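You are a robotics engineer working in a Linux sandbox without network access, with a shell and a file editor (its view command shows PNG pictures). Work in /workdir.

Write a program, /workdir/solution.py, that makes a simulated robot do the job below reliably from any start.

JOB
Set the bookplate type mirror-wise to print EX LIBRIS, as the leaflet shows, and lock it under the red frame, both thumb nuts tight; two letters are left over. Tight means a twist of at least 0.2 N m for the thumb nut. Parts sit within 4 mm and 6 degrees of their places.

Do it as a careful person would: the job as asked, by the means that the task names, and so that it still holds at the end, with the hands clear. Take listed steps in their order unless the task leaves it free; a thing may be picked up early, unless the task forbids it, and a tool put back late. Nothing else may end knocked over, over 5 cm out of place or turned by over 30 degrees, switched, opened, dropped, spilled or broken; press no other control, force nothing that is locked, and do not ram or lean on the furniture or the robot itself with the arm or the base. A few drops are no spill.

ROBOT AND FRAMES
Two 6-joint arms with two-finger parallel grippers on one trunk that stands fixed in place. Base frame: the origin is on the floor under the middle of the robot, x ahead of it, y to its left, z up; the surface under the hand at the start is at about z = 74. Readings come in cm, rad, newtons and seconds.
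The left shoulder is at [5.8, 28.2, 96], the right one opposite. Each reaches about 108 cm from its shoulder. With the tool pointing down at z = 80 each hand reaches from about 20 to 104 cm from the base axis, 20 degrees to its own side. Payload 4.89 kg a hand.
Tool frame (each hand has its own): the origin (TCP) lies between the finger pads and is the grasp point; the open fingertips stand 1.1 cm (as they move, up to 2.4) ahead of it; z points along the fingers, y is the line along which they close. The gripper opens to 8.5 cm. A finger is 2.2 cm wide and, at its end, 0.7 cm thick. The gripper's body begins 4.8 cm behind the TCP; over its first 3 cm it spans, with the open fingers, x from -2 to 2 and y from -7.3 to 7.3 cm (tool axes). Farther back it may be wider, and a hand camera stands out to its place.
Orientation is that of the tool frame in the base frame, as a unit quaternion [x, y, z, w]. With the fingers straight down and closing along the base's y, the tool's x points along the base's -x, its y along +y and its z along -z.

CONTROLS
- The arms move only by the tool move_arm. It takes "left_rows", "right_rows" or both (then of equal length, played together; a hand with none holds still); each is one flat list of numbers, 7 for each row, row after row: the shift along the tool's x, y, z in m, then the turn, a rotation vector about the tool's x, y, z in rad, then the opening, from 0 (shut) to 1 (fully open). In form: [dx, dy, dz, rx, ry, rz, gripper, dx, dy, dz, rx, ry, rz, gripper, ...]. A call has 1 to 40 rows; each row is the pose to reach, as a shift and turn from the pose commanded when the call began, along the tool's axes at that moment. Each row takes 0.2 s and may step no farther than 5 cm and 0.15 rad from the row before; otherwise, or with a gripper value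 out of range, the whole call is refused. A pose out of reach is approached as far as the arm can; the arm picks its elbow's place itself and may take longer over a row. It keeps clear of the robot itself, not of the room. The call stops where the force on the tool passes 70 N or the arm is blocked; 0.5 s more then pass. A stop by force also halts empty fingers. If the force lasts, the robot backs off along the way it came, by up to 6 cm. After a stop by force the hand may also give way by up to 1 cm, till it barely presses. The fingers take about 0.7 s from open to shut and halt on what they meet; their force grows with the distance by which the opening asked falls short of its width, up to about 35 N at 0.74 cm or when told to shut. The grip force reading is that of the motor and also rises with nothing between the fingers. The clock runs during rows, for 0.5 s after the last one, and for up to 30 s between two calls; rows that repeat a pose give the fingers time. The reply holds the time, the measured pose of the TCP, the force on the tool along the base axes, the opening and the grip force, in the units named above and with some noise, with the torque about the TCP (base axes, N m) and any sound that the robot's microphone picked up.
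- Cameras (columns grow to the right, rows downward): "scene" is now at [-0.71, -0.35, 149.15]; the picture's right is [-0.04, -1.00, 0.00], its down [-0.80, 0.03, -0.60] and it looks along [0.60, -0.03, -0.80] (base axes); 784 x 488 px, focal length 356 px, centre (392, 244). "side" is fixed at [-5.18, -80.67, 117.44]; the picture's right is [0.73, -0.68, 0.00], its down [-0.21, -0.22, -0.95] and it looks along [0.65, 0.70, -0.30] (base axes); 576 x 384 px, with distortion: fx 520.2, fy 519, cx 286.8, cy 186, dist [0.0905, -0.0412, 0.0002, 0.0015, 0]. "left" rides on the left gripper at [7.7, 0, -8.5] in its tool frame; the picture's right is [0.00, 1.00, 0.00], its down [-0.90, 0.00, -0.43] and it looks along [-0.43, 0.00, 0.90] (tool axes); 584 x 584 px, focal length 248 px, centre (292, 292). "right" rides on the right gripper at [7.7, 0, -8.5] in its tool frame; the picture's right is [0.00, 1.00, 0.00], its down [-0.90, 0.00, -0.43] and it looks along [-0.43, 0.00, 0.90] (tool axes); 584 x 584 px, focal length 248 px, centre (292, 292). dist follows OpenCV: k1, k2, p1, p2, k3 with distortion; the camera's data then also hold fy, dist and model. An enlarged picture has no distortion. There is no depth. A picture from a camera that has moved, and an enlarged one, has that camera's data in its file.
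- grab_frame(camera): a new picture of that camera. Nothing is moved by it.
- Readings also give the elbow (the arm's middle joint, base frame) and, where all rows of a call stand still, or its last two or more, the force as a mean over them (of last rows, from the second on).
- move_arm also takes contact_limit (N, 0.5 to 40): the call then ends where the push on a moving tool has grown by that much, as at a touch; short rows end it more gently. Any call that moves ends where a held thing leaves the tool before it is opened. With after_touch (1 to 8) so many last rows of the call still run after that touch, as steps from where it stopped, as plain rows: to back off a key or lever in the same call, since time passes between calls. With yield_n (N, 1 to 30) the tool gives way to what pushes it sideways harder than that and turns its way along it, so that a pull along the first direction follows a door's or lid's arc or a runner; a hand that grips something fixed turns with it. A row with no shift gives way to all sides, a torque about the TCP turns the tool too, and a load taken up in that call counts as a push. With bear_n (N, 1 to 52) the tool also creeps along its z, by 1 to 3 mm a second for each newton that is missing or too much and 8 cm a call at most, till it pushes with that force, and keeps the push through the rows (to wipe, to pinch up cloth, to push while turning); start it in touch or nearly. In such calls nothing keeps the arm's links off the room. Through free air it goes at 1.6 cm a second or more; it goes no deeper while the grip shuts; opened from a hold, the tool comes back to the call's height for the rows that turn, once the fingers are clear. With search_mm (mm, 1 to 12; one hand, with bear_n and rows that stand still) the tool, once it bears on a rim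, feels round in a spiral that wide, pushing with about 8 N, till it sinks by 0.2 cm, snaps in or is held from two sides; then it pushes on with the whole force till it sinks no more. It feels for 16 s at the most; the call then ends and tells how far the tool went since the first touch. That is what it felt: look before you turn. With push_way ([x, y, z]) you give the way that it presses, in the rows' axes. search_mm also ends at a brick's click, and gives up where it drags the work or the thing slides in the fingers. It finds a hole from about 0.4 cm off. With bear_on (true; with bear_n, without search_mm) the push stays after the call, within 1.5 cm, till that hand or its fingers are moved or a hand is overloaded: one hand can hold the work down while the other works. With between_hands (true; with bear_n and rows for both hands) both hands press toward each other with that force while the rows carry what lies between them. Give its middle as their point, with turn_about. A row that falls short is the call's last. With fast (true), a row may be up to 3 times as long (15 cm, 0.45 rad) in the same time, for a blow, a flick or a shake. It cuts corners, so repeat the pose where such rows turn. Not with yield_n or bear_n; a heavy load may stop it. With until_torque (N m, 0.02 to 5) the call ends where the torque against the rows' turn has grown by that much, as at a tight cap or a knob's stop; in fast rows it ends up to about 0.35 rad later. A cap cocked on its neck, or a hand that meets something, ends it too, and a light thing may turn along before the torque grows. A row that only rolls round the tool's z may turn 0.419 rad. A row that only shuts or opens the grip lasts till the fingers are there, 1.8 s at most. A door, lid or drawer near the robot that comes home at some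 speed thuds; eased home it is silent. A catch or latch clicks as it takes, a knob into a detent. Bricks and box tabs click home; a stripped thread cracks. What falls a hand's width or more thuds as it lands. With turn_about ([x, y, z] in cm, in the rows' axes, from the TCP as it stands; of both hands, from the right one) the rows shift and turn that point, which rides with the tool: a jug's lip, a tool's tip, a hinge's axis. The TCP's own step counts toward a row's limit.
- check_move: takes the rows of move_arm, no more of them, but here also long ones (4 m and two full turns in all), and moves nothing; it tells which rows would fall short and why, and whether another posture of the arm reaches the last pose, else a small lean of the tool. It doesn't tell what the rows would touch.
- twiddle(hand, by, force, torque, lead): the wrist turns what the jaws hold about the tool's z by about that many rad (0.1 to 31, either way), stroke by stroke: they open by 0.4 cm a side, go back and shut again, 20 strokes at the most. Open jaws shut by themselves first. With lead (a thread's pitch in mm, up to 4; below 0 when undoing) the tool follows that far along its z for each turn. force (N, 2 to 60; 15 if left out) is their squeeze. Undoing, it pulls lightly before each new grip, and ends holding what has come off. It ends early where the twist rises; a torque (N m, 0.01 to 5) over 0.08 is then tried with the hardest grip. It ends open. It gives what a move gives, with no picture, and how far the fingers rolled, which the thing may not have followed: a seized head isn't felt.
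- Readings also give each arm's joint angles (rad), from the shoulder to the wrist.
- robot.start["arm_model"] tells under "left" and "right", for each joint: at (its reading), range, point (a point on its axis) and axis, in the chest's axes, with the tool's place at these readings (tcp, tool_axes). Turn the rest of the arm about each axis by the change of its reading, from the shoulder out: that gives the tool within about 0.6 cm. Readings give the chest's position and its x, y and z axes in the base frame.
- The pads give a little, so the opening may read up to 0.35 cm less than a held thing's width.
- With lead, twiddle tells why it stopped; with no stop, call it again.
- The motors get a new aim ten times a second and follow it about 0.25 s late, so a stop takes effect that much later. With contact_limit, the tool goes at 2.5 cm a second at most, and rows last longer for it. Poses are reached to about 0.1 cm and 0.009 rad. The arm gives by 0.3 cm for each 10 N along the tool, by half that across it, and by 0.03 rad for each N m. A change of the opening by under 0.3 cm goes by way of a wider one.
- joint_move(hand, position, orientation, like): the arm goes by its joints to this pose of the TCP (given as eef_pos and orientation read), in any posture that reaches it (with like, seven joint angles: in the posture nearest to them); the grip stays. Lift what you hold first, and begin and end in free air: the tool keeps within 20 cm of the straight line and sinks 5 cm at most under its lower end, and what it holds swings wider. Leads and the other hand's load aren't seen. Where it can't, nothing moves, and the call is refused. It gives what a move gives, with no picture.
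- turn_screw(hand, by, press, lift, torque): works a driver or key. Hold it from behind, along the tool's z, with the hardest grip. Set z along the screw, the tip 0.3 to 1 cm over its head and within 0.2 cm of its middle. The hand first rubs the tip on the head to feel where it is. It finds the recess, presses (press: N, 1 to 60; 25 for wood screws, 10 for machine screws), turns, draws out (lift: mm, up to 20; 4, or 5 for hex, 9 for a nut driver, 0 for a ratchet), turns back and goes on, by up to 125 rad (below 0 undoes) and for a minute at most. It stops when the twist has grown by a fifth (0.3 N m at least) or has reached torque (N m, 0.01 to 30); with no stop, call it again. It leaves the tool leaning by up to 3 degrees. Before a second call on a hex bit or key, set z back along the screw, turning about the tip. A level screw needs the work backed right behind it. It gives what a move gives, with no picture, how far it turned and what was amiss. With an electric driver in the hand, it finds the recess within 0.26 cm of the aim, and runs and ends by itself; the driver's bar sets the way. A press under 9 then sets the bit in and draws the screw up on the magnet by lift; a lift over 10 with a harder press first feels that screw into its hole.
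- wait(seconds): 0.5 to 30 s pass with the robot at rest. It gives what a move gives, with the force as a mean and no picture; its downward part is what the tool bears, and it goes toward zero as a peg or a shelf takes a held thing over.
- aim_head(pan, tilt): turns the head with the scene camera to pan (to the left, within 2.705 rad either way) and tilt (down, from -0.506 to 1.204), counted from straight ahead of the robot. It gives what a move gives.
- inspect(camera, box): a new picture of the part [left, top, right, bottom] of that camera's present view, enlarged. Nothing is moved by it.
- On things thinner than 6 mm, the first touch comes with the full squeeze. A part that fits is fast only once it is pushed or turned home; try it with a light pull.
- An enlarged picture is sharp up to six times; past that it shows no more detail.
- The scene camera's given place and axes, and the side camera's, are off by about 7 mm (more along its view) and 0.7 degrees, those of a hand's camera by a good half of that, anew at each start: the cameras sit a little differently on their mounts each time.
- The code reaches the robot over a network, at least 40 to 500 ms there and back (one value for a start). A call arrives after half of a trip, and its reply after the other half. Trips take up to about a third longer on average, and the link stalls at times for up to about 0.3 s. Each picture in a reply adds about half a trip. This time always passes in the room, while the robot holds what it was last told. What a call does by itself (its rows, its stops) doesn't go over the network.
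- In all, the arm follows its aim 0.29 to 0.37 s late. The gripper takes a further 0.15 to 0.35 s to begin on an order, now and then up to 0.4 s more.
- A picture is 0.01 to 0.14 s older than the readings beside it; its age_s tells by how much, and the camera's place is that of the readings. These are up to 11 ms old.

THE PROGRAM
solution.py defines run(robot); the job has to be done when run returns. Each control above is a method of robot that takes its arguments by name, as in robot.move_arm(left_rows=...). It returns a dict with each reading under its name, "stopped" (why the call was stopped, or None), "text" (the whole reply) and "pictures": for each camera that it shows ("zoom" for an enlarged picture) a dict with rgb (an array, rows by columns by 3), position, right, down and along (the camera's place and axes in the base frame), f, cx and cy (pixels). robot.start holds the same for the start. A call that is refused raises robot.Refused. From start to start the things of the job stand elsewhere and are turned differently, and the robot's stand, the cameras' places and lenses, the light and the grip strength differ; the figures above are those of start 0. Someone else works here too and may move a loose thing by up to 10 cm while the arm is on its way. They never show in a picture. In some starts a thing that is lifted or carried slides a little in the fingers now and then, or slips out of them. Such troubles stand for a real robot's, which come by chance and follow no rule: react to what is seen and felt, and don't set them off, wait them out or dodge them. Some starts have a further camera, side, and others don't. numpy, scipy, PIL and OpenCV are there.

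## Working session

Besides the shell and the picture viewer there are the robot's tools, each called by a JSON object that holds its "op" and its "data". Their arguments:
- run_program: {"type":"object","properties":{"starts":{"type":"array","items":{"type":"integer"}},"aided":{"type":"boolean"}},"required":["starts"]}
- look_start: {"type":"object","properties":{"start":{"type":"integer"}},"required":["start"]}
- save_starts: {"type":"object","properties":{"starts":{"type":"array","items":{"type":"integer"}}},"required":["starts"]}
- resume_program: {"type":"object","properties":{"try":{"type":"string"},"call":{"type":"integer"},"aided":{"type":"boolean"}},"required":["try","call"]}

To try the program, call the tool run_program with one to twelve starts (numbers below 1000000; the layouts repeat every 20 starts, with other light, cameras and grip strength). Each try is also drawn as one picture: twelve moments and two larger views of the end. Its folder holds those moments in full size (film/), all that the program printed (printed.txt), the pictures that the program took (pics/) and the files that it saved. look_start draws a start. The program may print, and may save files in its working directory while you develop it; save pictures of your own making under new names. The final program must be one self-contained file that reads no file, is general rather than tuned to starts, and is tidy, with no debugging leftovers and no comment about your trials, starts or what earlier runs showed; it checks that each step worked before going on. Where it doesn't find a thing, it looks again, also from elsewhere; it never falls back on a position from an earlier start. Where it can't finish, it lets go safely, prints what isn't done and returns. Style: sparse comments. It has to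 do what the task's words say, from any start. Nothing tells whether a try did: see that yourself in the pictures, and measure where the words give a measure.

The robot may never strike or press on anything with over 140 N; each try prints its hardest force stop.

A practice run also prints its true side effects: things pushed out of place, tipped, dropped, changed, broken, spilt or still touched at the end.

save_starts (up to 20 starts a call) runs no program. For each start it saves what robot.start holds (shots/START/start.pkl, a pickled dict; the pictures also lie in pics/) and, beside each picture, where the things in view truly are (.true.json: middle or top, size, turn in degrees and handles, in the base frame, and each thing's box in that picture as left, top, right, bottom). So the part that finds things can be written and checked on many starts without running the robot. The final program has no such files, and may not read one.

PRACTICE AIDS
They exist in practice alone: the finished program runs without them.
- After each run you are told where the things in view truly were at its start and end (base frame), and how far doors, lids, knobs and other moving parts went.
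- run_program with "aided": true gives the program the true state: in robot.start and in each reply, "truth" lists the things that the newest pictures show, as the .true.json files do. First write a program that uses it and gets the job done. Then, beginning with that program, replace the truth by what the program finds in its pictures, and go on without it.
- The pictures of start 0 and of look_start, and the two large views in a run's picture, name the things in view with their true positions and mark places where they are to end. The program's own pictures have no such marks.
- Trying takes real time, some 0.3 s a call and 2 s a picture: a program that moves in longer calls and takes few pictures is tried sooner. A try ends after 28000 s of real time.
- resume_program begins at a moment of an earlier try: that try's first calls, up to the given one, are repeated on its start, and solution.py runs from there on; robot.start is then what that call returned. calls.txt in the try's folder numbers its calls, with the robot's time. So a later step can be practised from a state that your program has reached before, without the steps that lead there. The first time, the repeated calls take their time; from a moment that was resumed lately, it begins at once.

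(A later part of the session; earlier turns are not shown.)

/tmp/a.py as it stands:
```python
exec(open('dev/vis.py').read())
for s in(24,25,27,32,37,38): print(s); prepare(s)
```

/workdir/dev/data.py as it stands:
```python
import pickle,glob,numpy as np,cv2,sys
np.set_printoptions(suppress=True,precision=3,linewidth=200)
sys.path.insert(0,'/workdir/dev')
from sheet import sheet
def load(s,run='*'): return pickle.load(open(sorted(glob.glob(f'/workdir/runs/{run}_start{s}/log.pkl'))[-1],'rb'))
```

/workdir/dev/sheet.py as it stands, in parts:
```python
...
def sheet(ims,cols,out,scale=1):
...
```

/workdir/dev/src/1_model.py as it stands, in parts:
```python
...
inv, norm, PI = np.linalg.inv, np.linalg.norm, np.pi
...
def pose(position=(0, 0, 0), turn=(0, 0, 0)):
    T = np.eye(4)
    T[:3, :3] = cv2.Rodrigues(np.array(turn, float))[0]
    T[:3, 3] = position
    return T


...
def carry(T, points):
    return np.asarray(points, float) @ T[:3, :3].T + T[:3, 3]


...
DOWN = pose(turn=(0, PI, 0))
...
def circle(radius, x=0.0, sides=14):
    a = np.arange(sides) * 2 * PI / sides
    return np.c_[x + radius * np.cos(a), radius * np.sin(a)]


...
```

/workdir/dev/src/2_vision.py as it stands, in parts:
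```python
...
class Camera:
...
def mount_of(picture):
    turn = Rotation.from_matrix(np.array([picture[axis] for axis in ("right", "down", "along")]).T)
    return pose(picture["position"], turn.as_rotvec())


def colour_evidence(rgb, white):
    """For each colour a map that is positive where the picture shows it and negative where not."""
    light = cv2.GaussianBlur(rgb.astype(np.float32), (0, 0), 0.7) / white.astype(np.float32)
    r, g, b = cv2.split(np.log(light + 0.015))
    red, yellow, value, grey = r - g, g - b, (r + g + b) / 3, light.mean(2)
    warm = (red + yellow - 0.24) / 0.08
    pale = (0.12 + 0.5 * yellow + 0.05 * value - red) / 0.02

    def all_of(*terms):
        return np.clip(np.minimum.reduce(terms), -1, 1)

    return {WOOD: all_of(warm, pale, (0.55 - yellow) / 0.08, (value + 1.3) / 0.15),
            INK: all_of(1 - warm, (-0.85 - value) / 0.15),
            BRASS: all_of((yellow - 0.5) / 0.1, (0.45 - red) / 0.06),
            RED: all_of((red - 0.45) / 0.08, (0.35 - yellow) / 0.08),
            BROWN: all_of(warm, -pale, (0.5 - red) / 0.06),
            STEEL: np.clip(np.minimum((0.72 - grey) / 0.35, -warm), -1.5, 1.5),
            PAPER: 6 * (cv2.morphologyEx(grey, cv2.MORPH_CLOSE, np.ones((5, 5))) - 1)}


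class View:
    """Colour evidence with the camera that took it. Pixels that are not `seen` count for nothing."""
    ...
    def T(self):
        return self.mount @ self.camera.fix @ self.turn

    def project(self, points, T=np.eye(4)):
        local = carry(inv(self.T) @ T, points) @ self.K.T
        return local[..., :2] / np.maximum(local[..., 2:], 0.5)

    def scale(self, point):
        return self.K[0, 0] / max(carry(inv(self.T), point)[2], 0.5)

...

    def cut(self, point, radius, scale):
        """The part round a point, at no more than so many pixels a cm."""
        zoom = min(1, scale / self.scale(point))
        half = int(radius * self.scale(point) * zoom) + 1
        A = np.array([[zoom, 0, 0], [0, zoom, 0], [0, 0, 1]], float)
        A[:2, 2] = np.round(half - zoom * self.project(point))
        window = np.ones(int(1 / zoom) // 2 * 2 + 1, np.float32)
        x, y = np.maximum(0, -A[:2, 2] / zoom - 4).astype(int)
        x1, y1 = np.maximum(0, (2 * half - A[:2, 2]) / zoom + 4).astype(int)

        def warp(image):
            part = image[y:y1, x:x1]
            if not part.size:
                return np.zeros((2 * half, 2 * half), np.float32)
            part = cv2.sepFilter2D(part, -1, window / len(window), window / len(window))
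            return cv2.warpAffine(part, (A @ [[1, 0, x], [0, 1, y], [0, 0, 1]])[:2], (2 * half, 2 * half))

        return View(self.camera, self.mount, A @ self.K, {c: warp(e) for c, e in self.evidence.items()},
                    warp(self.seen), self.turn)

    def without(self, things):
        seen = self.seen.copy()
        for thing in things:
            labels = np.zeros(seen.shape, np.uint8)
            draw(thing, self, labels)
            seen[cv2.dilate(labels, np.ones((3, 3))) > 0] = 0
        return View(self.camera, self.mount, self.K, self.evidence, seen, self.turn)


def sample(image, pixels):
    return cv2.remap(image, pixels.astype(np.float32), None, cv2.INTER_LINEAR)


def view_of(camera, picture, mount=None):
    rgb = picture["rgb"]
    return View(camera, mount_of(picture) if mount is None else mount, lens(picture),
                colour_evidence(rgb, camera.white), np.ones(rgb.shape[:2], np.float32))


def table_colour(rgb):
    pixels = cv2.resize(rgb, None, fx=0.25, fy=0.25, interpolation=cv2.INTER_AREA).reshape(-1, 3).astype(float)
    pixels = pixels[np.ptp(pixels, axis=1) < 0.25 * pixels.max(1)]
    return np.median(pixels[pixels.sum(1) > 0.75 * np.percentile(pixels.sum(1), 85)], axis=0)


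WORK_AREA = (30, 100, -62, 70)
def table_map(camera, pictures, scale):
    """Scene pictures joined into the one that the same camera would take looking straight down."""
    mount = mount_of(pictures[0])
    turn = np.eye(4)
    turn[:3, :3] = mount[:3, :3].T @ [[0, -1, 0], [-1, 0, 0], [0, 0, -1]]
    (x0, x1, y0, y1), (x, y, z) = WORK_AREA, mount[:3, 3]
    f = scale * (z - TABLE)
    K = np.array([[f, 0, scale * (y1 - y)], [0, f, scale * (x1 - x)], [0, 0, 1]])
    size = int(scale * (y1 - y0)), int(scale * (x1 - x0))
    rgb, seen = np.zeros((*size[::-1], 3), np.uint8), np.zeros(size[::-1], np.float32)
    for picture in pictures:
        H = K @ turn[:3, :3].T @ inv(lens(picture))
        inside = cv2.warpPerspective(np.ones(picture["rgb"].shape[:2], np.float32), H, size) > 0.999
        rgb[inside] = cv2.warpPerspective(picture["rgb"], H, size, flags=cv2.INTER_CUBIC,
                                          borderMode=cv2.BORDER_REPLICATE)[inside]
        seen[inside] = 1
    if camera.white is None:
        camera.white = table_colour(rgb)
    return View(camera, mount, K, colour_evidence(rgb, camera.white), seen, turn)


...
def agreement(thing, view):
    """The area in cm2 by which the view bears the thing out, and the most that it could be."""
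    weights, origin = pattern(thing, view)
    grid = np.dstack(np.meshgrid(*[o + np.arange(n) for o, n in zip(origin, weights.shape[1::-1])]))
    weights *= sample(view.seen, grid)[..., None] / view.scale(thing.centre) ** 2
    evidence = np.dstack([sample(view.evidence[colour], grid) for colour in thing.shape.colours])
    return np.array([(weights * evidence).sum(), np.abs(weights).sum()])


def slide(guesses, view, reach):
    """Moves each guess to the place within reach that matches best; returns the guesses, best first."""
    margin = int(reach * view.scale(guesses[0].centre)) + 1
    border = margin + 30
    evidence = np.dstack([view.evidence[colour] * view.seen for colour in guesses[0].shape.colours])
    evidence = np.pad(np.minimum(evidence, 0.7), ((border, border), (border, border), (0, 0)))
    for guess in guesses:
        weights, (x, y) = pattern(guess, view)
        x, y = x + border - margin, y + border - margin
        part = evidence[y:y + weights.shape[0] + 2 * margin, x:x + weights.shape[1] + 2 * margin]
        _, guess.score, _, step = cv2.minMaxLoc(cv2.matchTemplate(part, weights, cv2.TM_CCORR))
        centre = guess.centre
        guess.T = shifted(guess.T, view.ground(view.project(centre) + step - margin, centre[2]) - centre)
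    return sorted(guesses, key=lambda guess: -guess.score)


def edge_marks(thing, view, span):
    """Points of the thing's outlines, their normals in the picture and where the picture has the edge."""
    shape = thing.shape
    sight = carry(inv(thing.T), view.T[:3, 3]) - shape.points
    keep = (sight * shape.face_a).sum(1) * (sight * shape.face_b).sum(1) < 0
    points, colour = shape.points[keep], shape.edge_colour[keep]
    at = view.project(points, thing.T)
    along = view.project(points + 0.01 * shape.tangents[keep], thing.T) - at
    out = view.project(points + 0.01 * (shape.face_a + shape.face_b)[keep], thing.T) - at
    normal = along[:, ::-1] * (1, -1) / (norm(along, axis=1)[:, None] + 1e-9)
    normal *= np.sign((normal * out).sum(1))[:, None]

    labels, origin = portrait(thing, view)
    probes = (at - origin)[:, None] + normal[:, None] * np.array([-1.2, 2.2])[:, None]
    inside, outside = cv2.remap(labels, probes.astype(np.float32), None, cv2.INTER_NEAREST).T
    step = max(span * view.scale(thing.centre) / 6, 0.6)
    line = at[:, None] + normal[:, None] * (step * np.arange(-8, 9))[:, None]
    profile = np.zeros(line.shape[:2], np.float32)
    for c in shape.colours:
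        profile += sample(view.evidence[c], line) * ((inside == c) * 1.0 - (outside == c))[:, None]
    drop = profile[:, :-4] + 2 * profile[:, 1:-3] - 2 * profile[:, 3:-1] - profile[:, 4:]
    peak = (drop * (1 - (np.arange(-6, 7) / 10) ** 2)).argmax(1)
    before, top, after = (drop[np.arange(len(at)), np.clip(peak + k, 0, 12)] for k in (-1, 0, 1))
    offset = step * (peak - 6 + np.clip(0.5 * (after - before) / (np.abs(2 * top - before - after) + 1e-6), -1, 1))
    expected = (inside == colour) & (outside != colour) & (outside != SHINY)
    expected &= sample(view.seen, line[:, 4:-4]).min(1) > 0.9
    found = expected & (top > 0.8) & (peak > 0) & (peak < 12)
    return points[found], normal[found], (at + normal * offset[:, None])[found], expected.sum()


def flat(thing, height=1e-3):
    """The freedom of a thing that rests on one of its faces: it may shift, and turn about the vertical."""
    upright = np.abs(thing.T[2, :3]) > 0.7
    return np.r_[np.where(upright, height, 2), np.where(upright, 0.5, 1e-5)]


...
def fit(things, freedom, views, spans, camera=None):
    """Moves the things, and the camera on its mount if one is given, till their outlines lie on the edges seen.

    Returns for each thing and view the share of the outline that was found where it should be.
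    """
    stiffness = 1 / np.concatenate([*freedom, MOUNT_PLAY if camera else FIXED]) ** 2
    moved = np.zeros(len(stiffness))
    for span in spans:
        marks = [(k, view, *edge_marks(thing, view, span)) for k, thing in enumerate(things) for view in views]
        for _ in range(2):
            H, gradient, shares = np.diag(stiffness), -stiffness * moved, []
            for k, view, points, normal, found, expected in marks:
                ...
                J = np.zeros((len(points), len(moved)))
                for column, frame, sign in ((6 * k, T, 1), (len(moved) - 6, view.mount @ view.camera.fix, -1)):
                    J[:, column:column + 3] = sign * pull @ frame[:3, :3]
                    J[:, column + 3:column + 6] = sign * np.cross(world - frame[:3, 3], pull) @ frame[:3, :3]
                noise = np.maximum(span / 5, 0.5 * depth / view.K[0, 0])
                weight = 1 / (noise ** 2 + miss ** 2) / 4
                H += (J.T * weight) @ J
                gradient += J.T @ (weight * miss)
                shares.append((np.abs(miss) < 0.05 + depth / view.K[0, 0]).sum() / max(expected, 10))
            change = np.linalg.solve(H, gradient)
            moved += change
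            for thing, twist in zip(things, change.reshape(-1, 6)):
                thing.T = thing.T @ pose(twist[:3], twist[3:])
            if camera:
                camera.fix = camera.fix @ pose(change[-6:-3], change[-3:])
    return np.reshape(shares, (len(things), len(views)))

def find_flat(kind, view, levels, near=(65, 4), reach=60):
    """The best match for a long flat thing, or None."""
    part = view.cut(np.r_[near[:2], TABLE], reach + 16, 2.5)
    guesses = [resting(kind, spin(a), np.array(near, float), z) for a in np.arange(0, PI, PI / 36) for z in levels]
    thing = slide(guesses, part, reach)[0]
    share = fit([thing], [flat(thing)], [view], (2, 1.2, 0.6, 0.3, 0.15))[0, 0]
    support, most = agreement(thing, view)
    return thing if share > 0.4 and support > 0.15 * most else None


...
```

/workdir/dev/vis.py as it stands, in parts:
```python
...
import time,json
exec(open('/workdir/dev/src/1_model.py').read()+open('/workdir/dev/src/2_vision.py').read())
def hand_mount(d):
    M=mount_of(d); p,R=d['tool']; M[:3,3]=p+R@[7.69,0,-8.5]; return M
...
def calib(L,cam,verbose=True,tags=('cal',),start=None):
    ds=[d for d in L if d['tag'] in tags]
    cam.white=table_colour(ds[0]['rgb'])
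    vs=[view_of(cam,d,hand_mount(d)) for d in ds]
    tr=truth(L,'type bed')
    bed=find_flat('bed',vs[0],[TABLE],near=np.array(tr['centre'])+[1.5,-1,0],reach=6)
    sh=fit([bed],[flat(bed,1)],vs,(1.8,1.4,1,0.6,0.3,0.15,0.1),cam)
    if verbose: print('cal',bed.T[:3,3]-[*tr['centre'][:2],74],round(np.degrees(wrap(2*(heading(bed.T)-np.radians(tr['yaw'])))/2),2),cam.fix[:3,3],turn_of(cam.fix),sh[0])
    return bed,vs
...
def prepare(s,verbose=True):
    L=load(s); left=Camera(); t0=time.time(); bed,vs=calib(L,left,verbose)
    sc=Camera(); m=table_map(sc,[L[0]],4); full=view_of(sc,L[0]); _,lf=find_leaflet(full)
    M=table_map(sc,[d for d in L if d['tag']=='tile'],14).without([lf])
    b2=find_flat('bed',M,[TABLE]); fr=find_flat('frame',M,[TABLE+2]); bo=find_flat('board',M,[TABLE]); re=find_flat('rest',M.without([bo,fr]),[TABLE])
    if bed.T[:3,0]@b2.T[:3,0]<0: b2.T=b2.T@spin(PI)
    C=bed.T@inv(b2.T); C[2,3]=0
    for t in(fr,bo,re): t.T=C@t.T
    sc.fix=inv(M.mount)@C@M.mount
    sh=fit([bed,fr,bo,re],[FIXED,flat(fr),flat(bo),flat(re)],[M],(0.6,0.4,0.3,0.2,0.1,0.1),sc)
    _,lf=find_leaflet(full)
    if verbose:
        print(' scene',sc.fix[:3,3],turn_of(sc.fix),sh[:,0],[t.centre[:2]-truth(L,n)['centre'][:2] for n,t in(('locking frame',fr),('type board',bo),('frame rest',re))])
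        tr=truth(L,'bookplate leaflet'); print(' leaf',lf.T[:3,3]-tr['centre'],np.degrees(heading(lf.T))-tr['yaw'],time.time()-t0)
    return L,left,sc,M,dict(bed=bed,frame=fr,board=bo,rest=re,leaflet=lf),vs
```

```bash
cd /workdir; python3 - <<'E'
s=open('dev/src/2_vision.py').read()
s=s.replace('''    share = fit([thing], [flat(thing)], [view], (2, 1.2, 0.6, 0.3, 0.15))[0, 0]
    support, most = agreement(thing, view)
    return thing if share > 0.4 and support > 0.15 * most else None
''','''    height = 1e-3 if view.camera.calibrated else 1
    share = fit([thing], [flat(thing, height)], [view], (2, 1.2, 0.6, 0.3, 0.15))[0, 0]
    support, most = agreement(thing, view)
    print(kind,round(share,2),round(support/most,2),end='; ')
    return thing if share > 0.3 and support > 0.15 * most else None
''')
open('dev/src/2_vision.py','w').write(s)
s=open('dev/vis.py').read()
s=s.replace("    for t in(fr,bo,re): t.T=C@t.T","    for t,z in((fr,76),(bo,74),(re,74)): t.T=C@t.T; t.T[2,3]=z")
s=s.replace("    sh=fit([bed],[flat(bed,1)]","    bed.T[2,3]=74\n    sh=fit([bed],[flat(bed,1)]")
open('dev/vis.py','w').write(s)
E
python3 /tmp/a.py
```

```text
24
bed 0.41 0.73; cal [-0.036  0.015 -0.124] -0.47 [-0.     0.112  0.368] [-0.005 -0.     0.005] [0.762 0.856 0.607 0.655 0.865]
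bed 1.0 0.74; frame 0.76 0.85; board 0.97 0.88; rest 0.98 0.96;  scene [-0.15  -1.648 -0.7  ] [-0.021  0.005  0.012] [0.907 0.77  0.663 0.907] [array([-0.344, -0.139]), array([0.409, 0.181]), array([-0.137, -0.137])]
 leaf [ -8.6  -0.7 -13.3] 0.0 5.66290020942688
25
bed 0.71 0.61; cal [ 3.809 -1.105  0.052] 0.48 [-0.236 -0.169 -0.184] [ 0.006 -0.005 -0.006] [0.71  0.712 0.619 0.678 0.549]
bed 1.0 0.62; frame 0.87 0.75; board 0.67 0.85; rest 1.0 0.93;  scene [ 2.321 -2.009  1.768] [0.012 0.01  0.004] [1.    0.127 0.663 0.155] [array([ 5.577, -1.461]), array([ 4.163, -0.936]), array([ 5.074, -1.738])]
 leaf [ -4.5  -1.2 -13.3] 0.0 5.525729179382324
27
bed 0.73 0.58; cal [0.069 0.046 0.041] -0.25 [ 0.002 -0.182  0.096] [-0.007  0.005 -0.001] [0.744 0.994 0.833 0.994 0.747]
bed 0.99 0.66; frame 0.83 0.83; board 0.65 0.81; rest 0.98 0.87;  scene [-0.548 -0.917 -0.528] [-0.006  0.003  0.01 ] [0.994 0.817 0.337 0.582] [array([ 0.064, -0.114]), array([0.865, 0.227]), array([ 0.545, -0.131])]
 leaf [ -8.1  -0.  -13.3] 1.0 5.496554851531982
32
bed 0.81 0.78; cal [-0.024  0.002 -0.12 ] -0.43 [-0.007 -0.389  0.583] [-0.007 -0.    -0.001] [0.799 0.766 0.893 0.892 0.876]
bed 1.0 0.75; frame 0.82 0.89; board 0.49 0.86; rest 0.98 0.96;  scene [ 2.005 -0.185  0.163] [ 0.004 -0.01   0.006] [1.    0.303 0.312 0.258] [array([0.238, 0.209]), array([0.49 , 0.219]), array([0.689, 0.121])]
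 leaf [ -7.5  -0.7 -13.3] -1.0 4.9804158210754395
37
bed 0.98 0.68; cal [ 0.019  0.047 -0.008] 0.48 [ 0.207 -0.057  0.379] [0.005 0.002 0.002] [0.983 1.    0.899 0.966 0.777]
bed 0.92 0.59; frame 0.86 0.91; board 0.7 0.81; rest 1.0 0.98;  scene [-0.121  1.416  0.349] [ 0.023 -0.005 -0.008] [0.842 0.823 0.942 0.644] [array([ 0.228, -0.024]), array([0.38 , 0.103]), array([ 1.025, -1.194])]
 leaf [ -7.7  -0.5 -13.3] -1.0 5.169900894165039
38
bed 0.7 0.59; cal [ 0.007 -0.002 -0.026] 0.02 [ 0.149  0.207 -0.135] [-0.003  0.005 -0.001] [0.705 0.904 0.768 1.    0.483]
bed 1.0 0.59; frame 0.7 0.87; board 0.88 0.89; rest 1.0 0.88;  scene [-0.115 -1.584  1.041] [-0.026  0.007  0.002] [1.    0.337 0.476 0.907] [array([-0.637, -0.207]), array([-1.508,  0.074]), array([ 0.049, -0.212])]
 leaf [ -8.5  -0.5 -13.3] 0.0 5.656573057174683
```

```bash
cd /workdir; cat > dev/src/3_hand.py <<'E'
# ---------------------------------------------------------------- the hand's body

EYE = np.array([7.69, 0, -8.5])
FULL_OPENING = 8.5


def fingertip(opening):
    """How far the fingertips stand ahead of the TCP."""
    return -3.28 + np.sqrt(5.7 ** 2 - (opening / 2 - 0.6) ** 2)


def finger_balls(opening):
    """Balls (x, y, z, radius) in the tool frame that cover both fingers."""
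    y, z = opening / 2, fingertip(opening)
    balls = [(x, y + dy, z, 0) for x in (-1.1, 0, 1.1) for dy in (0, 0.7)]
    balls += [(x, y + 0.35, z - dz, 0.35) for x in (-0.75, 0, 0.75) for dz in (0.4, 1, 1.6, 2.2, 2.8, 3.4)]
    balls += [(x, y + 0.85, z - dz, 0.55) for x in (-0.4, 0.4) for dz in (1.3, 2, 2.7, 3.4)]
    balls += [(x, y + dy, z - dz, r) for x in (-0.55, 0.55)
              for dy, dz, r in ((1.1, 4.3, 0.9), (1.9, 5.2, 1.0), (2.9, 6.1, 1.0), (3.0, 7.4, 1.0))]
    balls = np.array(balls, float)
    return np.r_[balls, balls * (1, -1, 1, 1)]


BODY_BALLS = np.array([(0, y, -6.9, 2.3) for y in (-3.6, -1.2, 1.2, 3.6)]
                      + [(0, 0, z, 4.4) for z in (-11.5, -15, -19)] + [(0, 0, -24, 5.6)]
                      + [(-4.6, y, z, 2.2) for y in (-1, 1) for z in (-10, -12)], float)
EYE_BALLS = np.array([(8.6, y, -10, 2.4) for y in (-0.7, 0.7)], float)


def hand_balls(opening):
    return np.r_[finger_balls(opening), BODY_BALLS, EYE_BALLS]


def hidden_by_hand(rays, opening):
    """Which rays from the hand's camera, in tool axes, meet the hand itself."""
    balls = np.r_[finger_balls(opening), BODY_BALLS]
    centres = balls[:, :3] - EYE
    along = rays / norm(rays, axis=-1, keepdims=True) @ centres.T
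    return ((along > 0) & ((centres ** 2).sum(1) - along ** 2 < (balls[:, 3] + 0.25) ** 2)).any(-1)


def hand_view(camera, picture, tool, opening):
    mount = mount_of(picture)
    mount[:3, 3] = carry(tool, EYE)
    view = view_of(camera, picture, mount)
    rows, columns = view.seen.shape
    pixels = np.dstack([*np.meshgrid(np.linspace(0, columns, 146), np.linspace(0, rows, 146)), np.ones((146, 146))])
    rays = pixels @ (tool[:3, :3].T @ view.T[:3, :3] @ inv(view.K)).T
    view.seen = 1 - cv2.resize(hidden_by_hand(rays, opening).astype(np.float32), (columns, rows))
    return view


E
python3 - <<'E'
s=open('/workdir/dev/vis.py').read()
s=s.replace("open('/workdir/dev/src/2_vision.py').read())","open('/workdir/dev/src/2_vision.py').read()+open('/workdir/dev/src/3_hand.py').read())")
s=s.replace("view_of(cam,d,hand_mount(d))","hv(cam,d)")
s+='''
def tool_of(d):
    T=np.eye(4); T[:3,3]=d['tool'][0]; T[:3,:3]=d['tool'][1]; return T
def hv(cam,d): return hand_view(cam,d,tool_of(d),d['width'])
'''
open('/workdir/dev/vis.py','w').write(s)
E
cat > /tmp/b.py <<'E'
exec(open('dev/vis.py').read())
L=load(0,'006'); cam=Camera(); cam.white=table_colour(L[0]['rgb']); cam.fix=pose([0.3,-0.1,-0.38],[0.003,-0.004,0])
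ims=[]
for i,(p,yaw,w) in {1:([42,-25,76.82],0,3.57),3:([42,-25,79],1.57,3.57)}.items():
    v=hv(cam,L[i]); im=L[i]['rgb'].copy(); T=pose(p,(0,0,yaw))@DOWN
    for b in hand_balls(w):
        c=carry(T,b[:3]); cv2.circle(im,tuple(int(x) for x in v.project(c)),max(1,int(b[3]*v.scale(c))),(0,255,0),1)
    ims.append(cv2.resize(im[200:,100:484],(584,584)))
M=load(25)
for d in [L[4],L[9]]+[d for d in M if d['tag']=='cal'][::4]:
    v=hv(cam,d); im=np.clip(d['rgb']*1.5,0,255).astype(np.uint8); e=(v.seen>0.2)&(v.seen<0.8); im[e]=(0,255,0); ims.append(im)
sheet(ims,3,'my/s.png')
E
python3 /tmp/b.py; grep -m8 -n "rel\|right go" runs/006_start0/printed.txt | cut -c1-160
```

```text
2:right go [ 42 -25  78] err [-0.12  0.02 -0.04] [-0.002 -0.002  0.   ] stop None w 0.01 F [-0.3, -0.1, 0.3] t 6.5 real 3.6
3:rel [0, 0, 3] {'contact_limit': 4} t 9.1 [42.0, -24.95, 76.4] [0.0, 1.0, -0.001, 0.001] F [0.8, 0.9, 0.2] M [0.01, 0.0, 0.04] w 0.01 28.0 j6 0.099 stopped in 
4:rel [0, 0, -0.5] {} t 10.3 [41.97, -24.97, 76.87] [0.0, 1.0, -0.001, 0.001] F [0.2, 0.2, 0.9] M [-0.01, -0.05, 0.02] w 0.01 27.9 j6 0.099 None []
5:right go [ 42 -25  78] err [-0.03 -0.05  0.02] [-0.002 -0.002  0.   ] stop None w 3.61 F [-0.3, -0.6, -0.1] t 12.1 real 2.4
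6:rel [0, 0, 3] {'contact_limit': 4} t 14.8 [42.02, -25.06, 76.32] [0.0, 1.0, 0.0, 0.001] F [0.4, 0.1, 1.0] M [-0.01, -0.03, -0.02] w 3.61 0.1 j6 0.098 stopped 
7:rel [0, 0, -0.5] {} t 15.9 [41.99, -25.04, 76.83] [0.0, 1.0, -0.001, 0.001] F [-0.6, -1.0, -0.8] M [-0.01, 0.0, -0.01] w 3.61 0.0 j6 0.098 None []
8:right go [ 42 -25  78] err [-0.01  0.02 -0.02] [0.006 0.002 0.   ] stop None w 6.8 F [0.4, 0.1, 0.0] t 17.7 real 2.2
9:rel [0, 0, 3] {'contact_limit': 4} t 20.9 [41.95, -24.95, 75.71] [0.0, 1.0, 0.002, -0.001] F [-0.2, 0.4, 0.2] M [-0.02, 0.0, 0.03] w 6.8 0.1 j6 0.096 stopped 
```

View /workdir/my/s.png

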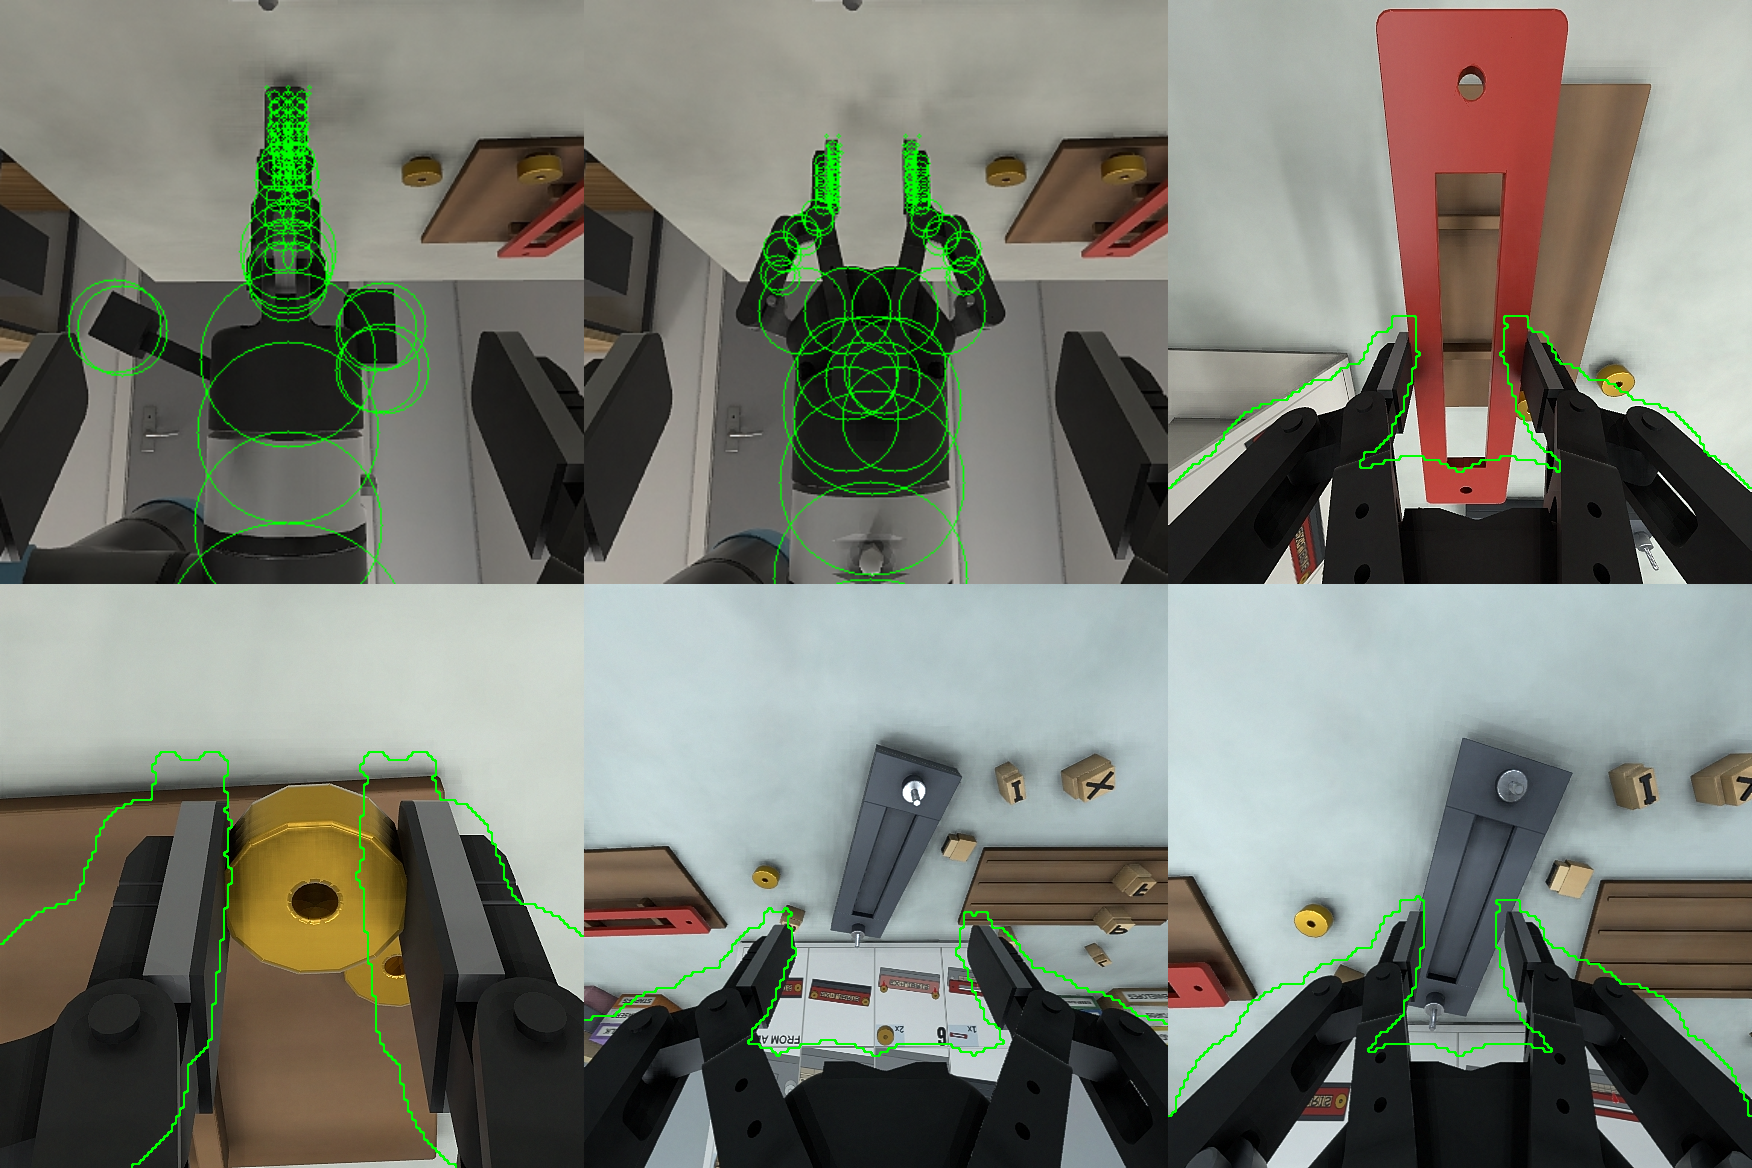

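```bash
cd /workdir; python3 - <<'E'
s=open('dev/src/3_hand.py').read()
s=s.replace('''((1.1, 4.3, 0.9), (1.9, 5.2, 1.0), (2.9, 6.1, 1.0), (3.0, 7.4, 1.0))]
''','''((1.1, 4.3, 0.9), (2.4, 4.9, 0.9), (3.2, 6.3, 1.0), (3.9, 8.2, 1.1))]
    balls += [(x, 0.7 * y + 0.9, -3.6, 0.9) for x in (-1.1, 1.1)]
''')
s=s.replace("(0, y, -6.9, 2.3)","(0, y, -6.9, 2.1)")
open('dev/src/3_hand.py','w').write(s)
E
cat > /tmp/b.py <<'E'
exec(open('dev/vis.py').read())
ims=[]
for s in(24,25):
    L=load(s); cam=Camera(); bed,vs=calib(L,cam)
    ds=[d for d in L if d['tag']=='cal']
    for d,v in zip(ds[:3],vs):
        im=np.clip(d['rgb']*1.3,0,255).astype(np.uint8); im=cv2.resize(im,None,fx=2,fy=2)
        P,N,F,n=edge_marks(bed,v,0.3)
        for a,b in zip(v.project(P,bed.T),F):
            cv2.circle(im,tuple(np.int32(a*2+1)),1,(0,255,0),-1); cv2.circle(im,tuple(np.int32(b*2+1)),1,(255,0,0),-1)
        ims.append(im[250:900,260:910])
sheet(ims,3,'my/s.png')
E
python3 /tmp/b.py
```

```text
bed 0.4 0.73; cal [-0.036  0.015 -0.123] -0.45 [-0.006  0.112  0.368] [-0.005 -0.     0.005] [0.762 0.856 0.615 0.65  1.   ]
bed 0.71 0.61; cal [ 3.811 -1.107  0.055] 0.46 [-0.227 -0.162 -0.181] [ 0.006 -0.006 -0.006] [0.71  0.702 0.621 0.756 0.607]
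```

View /workdir/my/s.png

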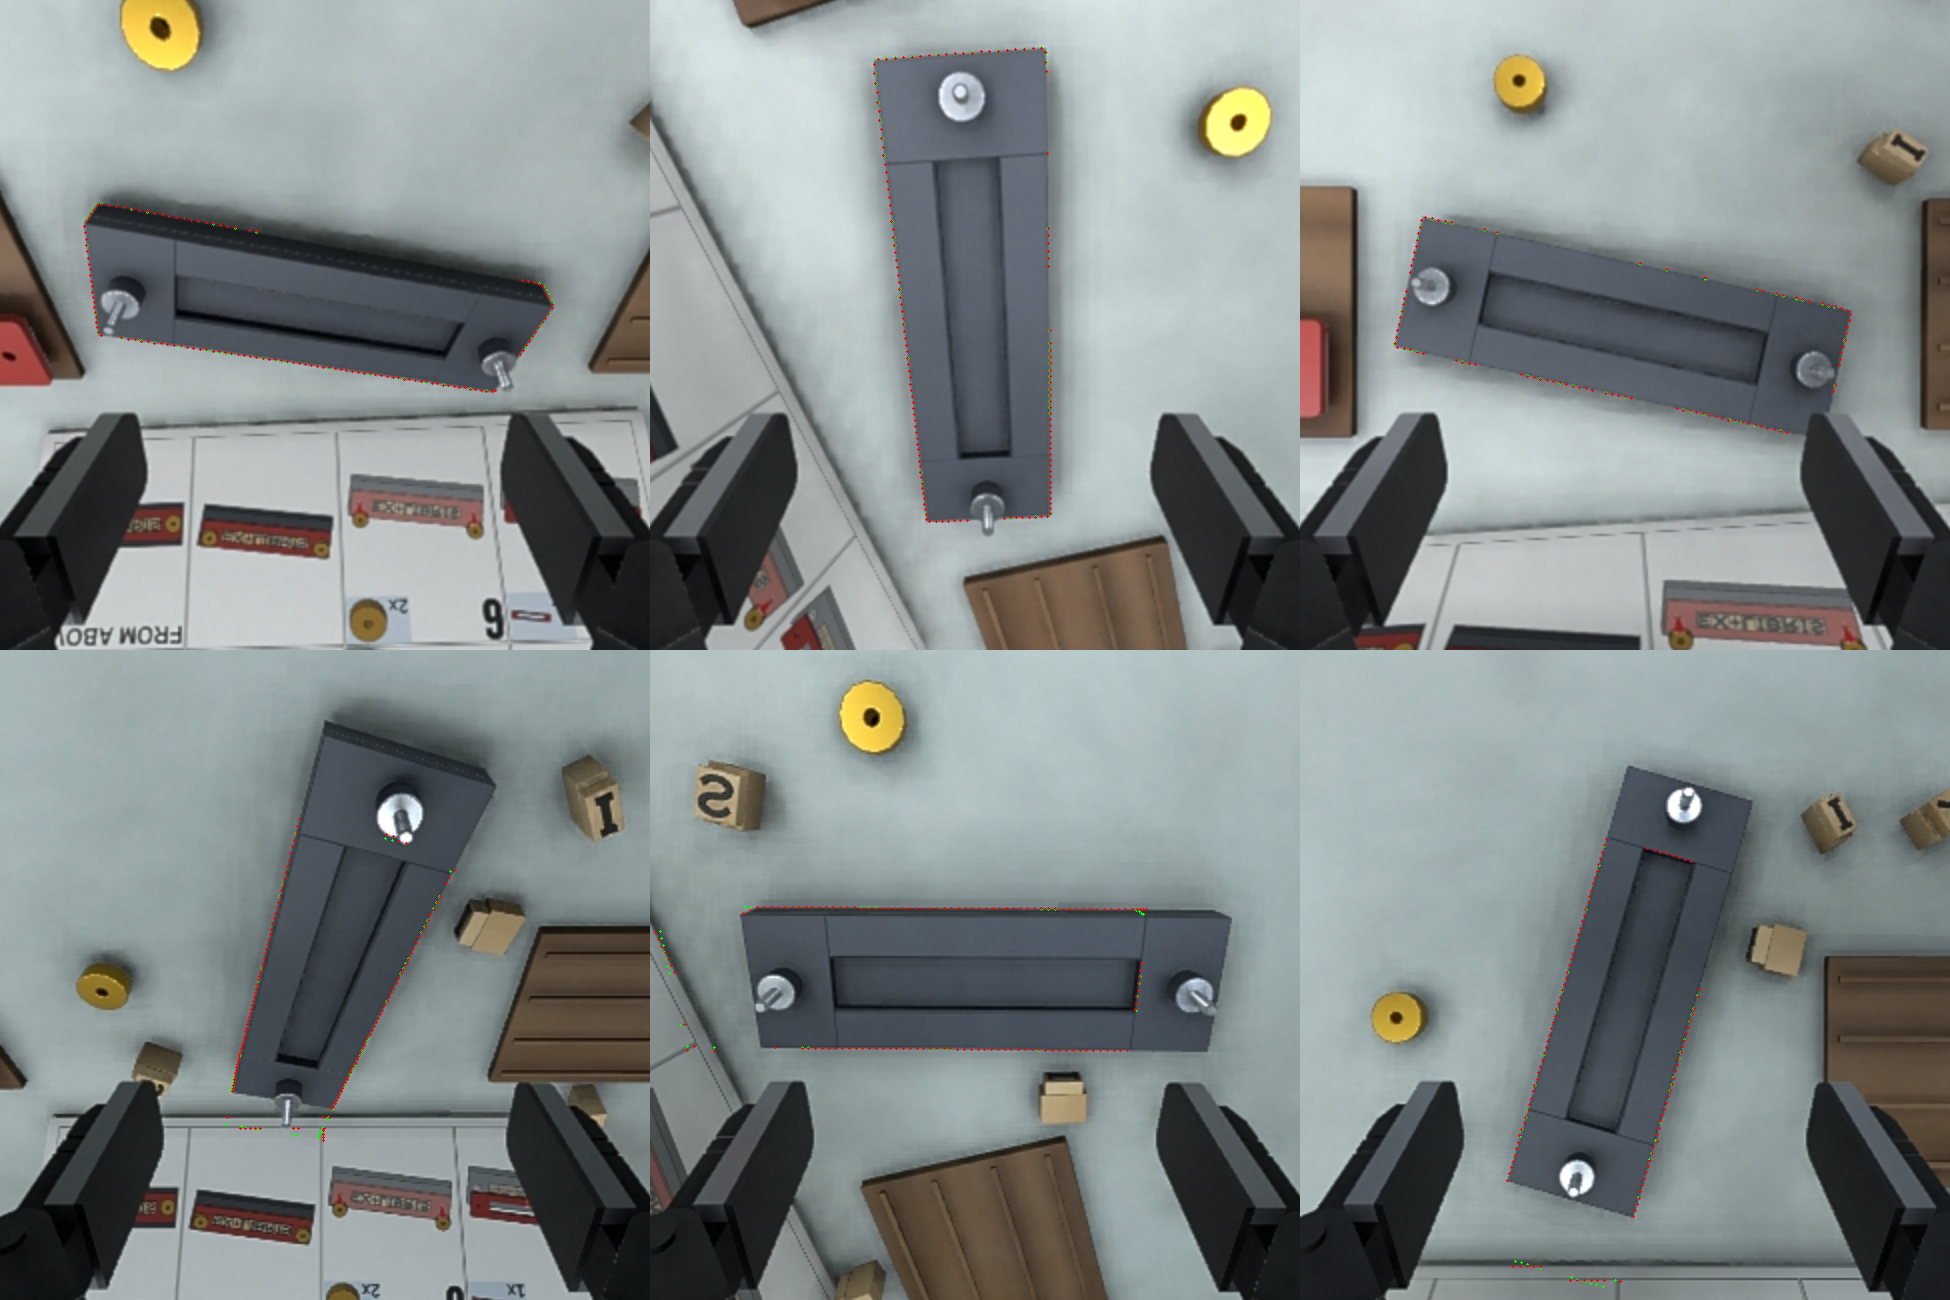

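```bash
cd /workdir; python3 - <<'E'
s=open('dev/src/2_vision.py').read()
a=s.index("    def cut(self"); b=s.index("    def without")
s=s[:a]+'''    def cut(self, point, radius, scale):
        """The square round a point as seen looking straight down, at so many pixels a cm."""
        x, y, z = point
        K, R, size = overhead(self.T, (x - radius, x + radius, y - radius, y + radius), z, scale)
        H = K @ R.T @ inv(self.K)
        window = (int(self.scale(point) / scale) // 2 * 2 + 1,) * 2

        def warp(image):
            return cv2.warpPerspective(cv2.blur(image, window), H, size)

        turn = self.turn.copy()
        turn[:3, :3] = turn[:3, :3] @ R
        return View(self.camera, self.mount, K, {c: warp(e) for c, e in self.evidence.items()}, warp(self.seen), turn)

'''+s[b:]
s=s.replace('''def sample(image''','''def overhead(eye, area, level, scale):
    """Lens, turn and picture size for a camera at the eye that looks straight down on a level area."""
    (x0, x1, y0, y1), (x, y, z) = area, eye[:3, 3]
    f = scale * (z - level)
    K = np.array([[f, 0, scale * (y1 - y)], [0, f, scale * (x1 - x)], [0, 0, 1]])
    return K, eye[:3, :3].T @ [[0, -1, 0], [-1, 0, 0], [0, 0, -1]], (int(scale * (y1 - y0)), int(scale * (x1 - x0)))


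def sample(image''')
a=s.index("    turn = np.eye(4)\n    turn[:3, :3] = mount"); b=s.index("    rgb, seen = np.zeros")
s=s[:a]+'''    turn = np.eye(4)
    K, turn[:3, :3], size = overhead(mount, WORK_AREA, TABLE, scale)
'''+s[b:]
s=s.replace("STEEL: np.clip(np.minimum((0.72 - grey) / 0.35, -warm), -1.5, 1.5),","STEEL: (0.72 - grey) / 0.2 - 2 * np.clip(warm + 1, 0, 2),")
s=s.replace("np.pad(np.minimum(evidence, 0.7), (","np.pad(np.clip(evidence, -1, 1), (")
s=s.replace("(weights * evidence).sum()","(weights * np.clip(evidence, -1, 1)).sum()")
s=s.replace('''    found = expected & (top > 0.8) & (peak > 0) & (peak < 12)
    return points[found], normal[found], (at + normal * offset[:, None])[found], expected.sum()''','''    found = expected & (top > 0.6) & (peak > 0) & (peak < 12)
    return points[found], normal[found], (at + normal * offset[:, None])[found], normal[expected].T @ normal[expected]''')
s=s.replace('''                shares.append((np.abs(miss) < 0.05 + depth / view.K[0, 0]).sum() / max(expected, 10))''','''                good = normal[np.abs(miss) < 0.06 + depth / view.K[0, 0]]
                shares.append(np.linalg.eigvals(np.linalg.solve(expected + np.eye(2), good.T @ good)).real.min())''')
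s=s.replace("the share of the outline that was found where it should be.","the share of the outline that was found, in the direction worst off.")
open('dev/src/2_vision.py','w').write(s)
E
python3 /tmp/a.py
```

```text
24
bed 0.96 0.79; cal [-0.049  0.025 -0.083] -0.5 [-0.006  0.095  0.34 ] [-0.006  0.     0.005] [0.972 0.972 0.967 0.929 0.964]
bed 0.98 0.87; frame 0.75 0.85; board 0.95 0.88; rest 0.95 0.96;  scene [-0.181 -1.63  -0.687] [-0.02   0.006  0.013] [0.881 0.757 0.513 0.785] [array([-0.349, -0.15 ]), array([0.443, 0.172]), array([-0.142, -0.146])]
 leaf [ -8.6  -0.7 -13.3] 0.0 5.134419918060303
25
bed 0.97 0.74; cal [-0.049 -0.03   0.005] 0.5 [-0.251 -0.189 -0.114] [ 0.005 -0.004 -0.007] [0.975 0.97  0.94  0.96  0.966]
bed 0.97 0.83; frame 0.87 0.74; board 0.51 0.85; rest 0.98 0.93;  scene [ 1.451  1.397 -0.509] [0.017 0.006 0.007] [0.973 0.021 0.626 0.033] [array([ 1.527, -0.359]), array([0.376, 0.145]), array([ 0.983, -0.171])]
 leaf [ -8.1  -0.4 -13.3] 0.0 5.170151710510254
27
bed 0.48 0.76; cal [0.093 0.083 0.06 ] -0.21 [ 0.033 -0.18   0.113] [-0.008  0.005 -0.002] [0.827 0.961 0.973 0.973 0.785]
bed 0.97 0.85; frame 0.84 0.83; board 0.54 0.81; rest 0.95 0.87;  scene [-0.523 -0.872 -0.51 ] [-0.005  0.003  0.01 ] [0.973 0.832 0.057 0.468] [array([ 0.123, -0.078]), array([0.882, 0.267]), array([ 0.607, -0.096])]
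 leaf [ -8.1  -0.  -13.3] 1.0 4.877618312835693
32
bed 0.5 0.78; cal [-0.03  -0.001 -0.102] -0.44 [-0.015 -0.389  0.57 ] [-0.007 -0.    -0.001] [0.966 0.972 0.971 0.972 0.964]
bed 0.98 0.88; frame 0.8 0.89; board 0.41 0.86; rest 0.95 0.96;  scene [ 1.797 -0.368  0.132] [ 0.002 -0.008  0.006] [0.98  0.288 0.449 0.074] [array([0.252, 0.17 ]), array([0.021, 0.18 ]), array([0.753, 0.074])]
 leaf [ -7.5  -0.7 -13.3] -1.0 4.753821849822998
37
bed 0.97 0.8; cal [ 0.023  0.045 -0.009] 0.35 [ 0.234 -0.06   0.385] [0.005 0.001 0.004] [0.974 0.967 0.973 0.964 0.968]
bed 0.97 0.84; frame 0.73 0.91; board 0.56 0.81; rest 0.98 0.98;  scene [-0.231  1.427  0.358] [ 0.023 -0.004 -0.006] [0.56  0.867 0.915 0.172] [array([ 0.161, -0.043]), array([0.436, 0.08 ]), array([ 0.952, -1.209])]
 leaf [ -7.7  -0.5 -13.3] -1.0 5.023576259613037
38
bed 0.64 0.74; cal [ 0.012 -0.001 -0.008] -0.28 [ 0.171  0.2   -0.132] [-0.003  0.004  0.004] [0.835 0.964 0.973 0.969 0.963]
bed 0.97 0.81; frame 0.72 0.87; board 0.75 0.89; rest 0.98 0.88;  scene [-0.654 -2.267  1.656] [-0.025  0.011  0.006] [0.237 0.312 0.318 0.799] [array([0.175, 0.067]), array([-0.384,  0.38 ]), array([0.86 , 0.081])]
 leaf [ -7.3   0.3 -13.3] -4.0 4.91196608543396
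```

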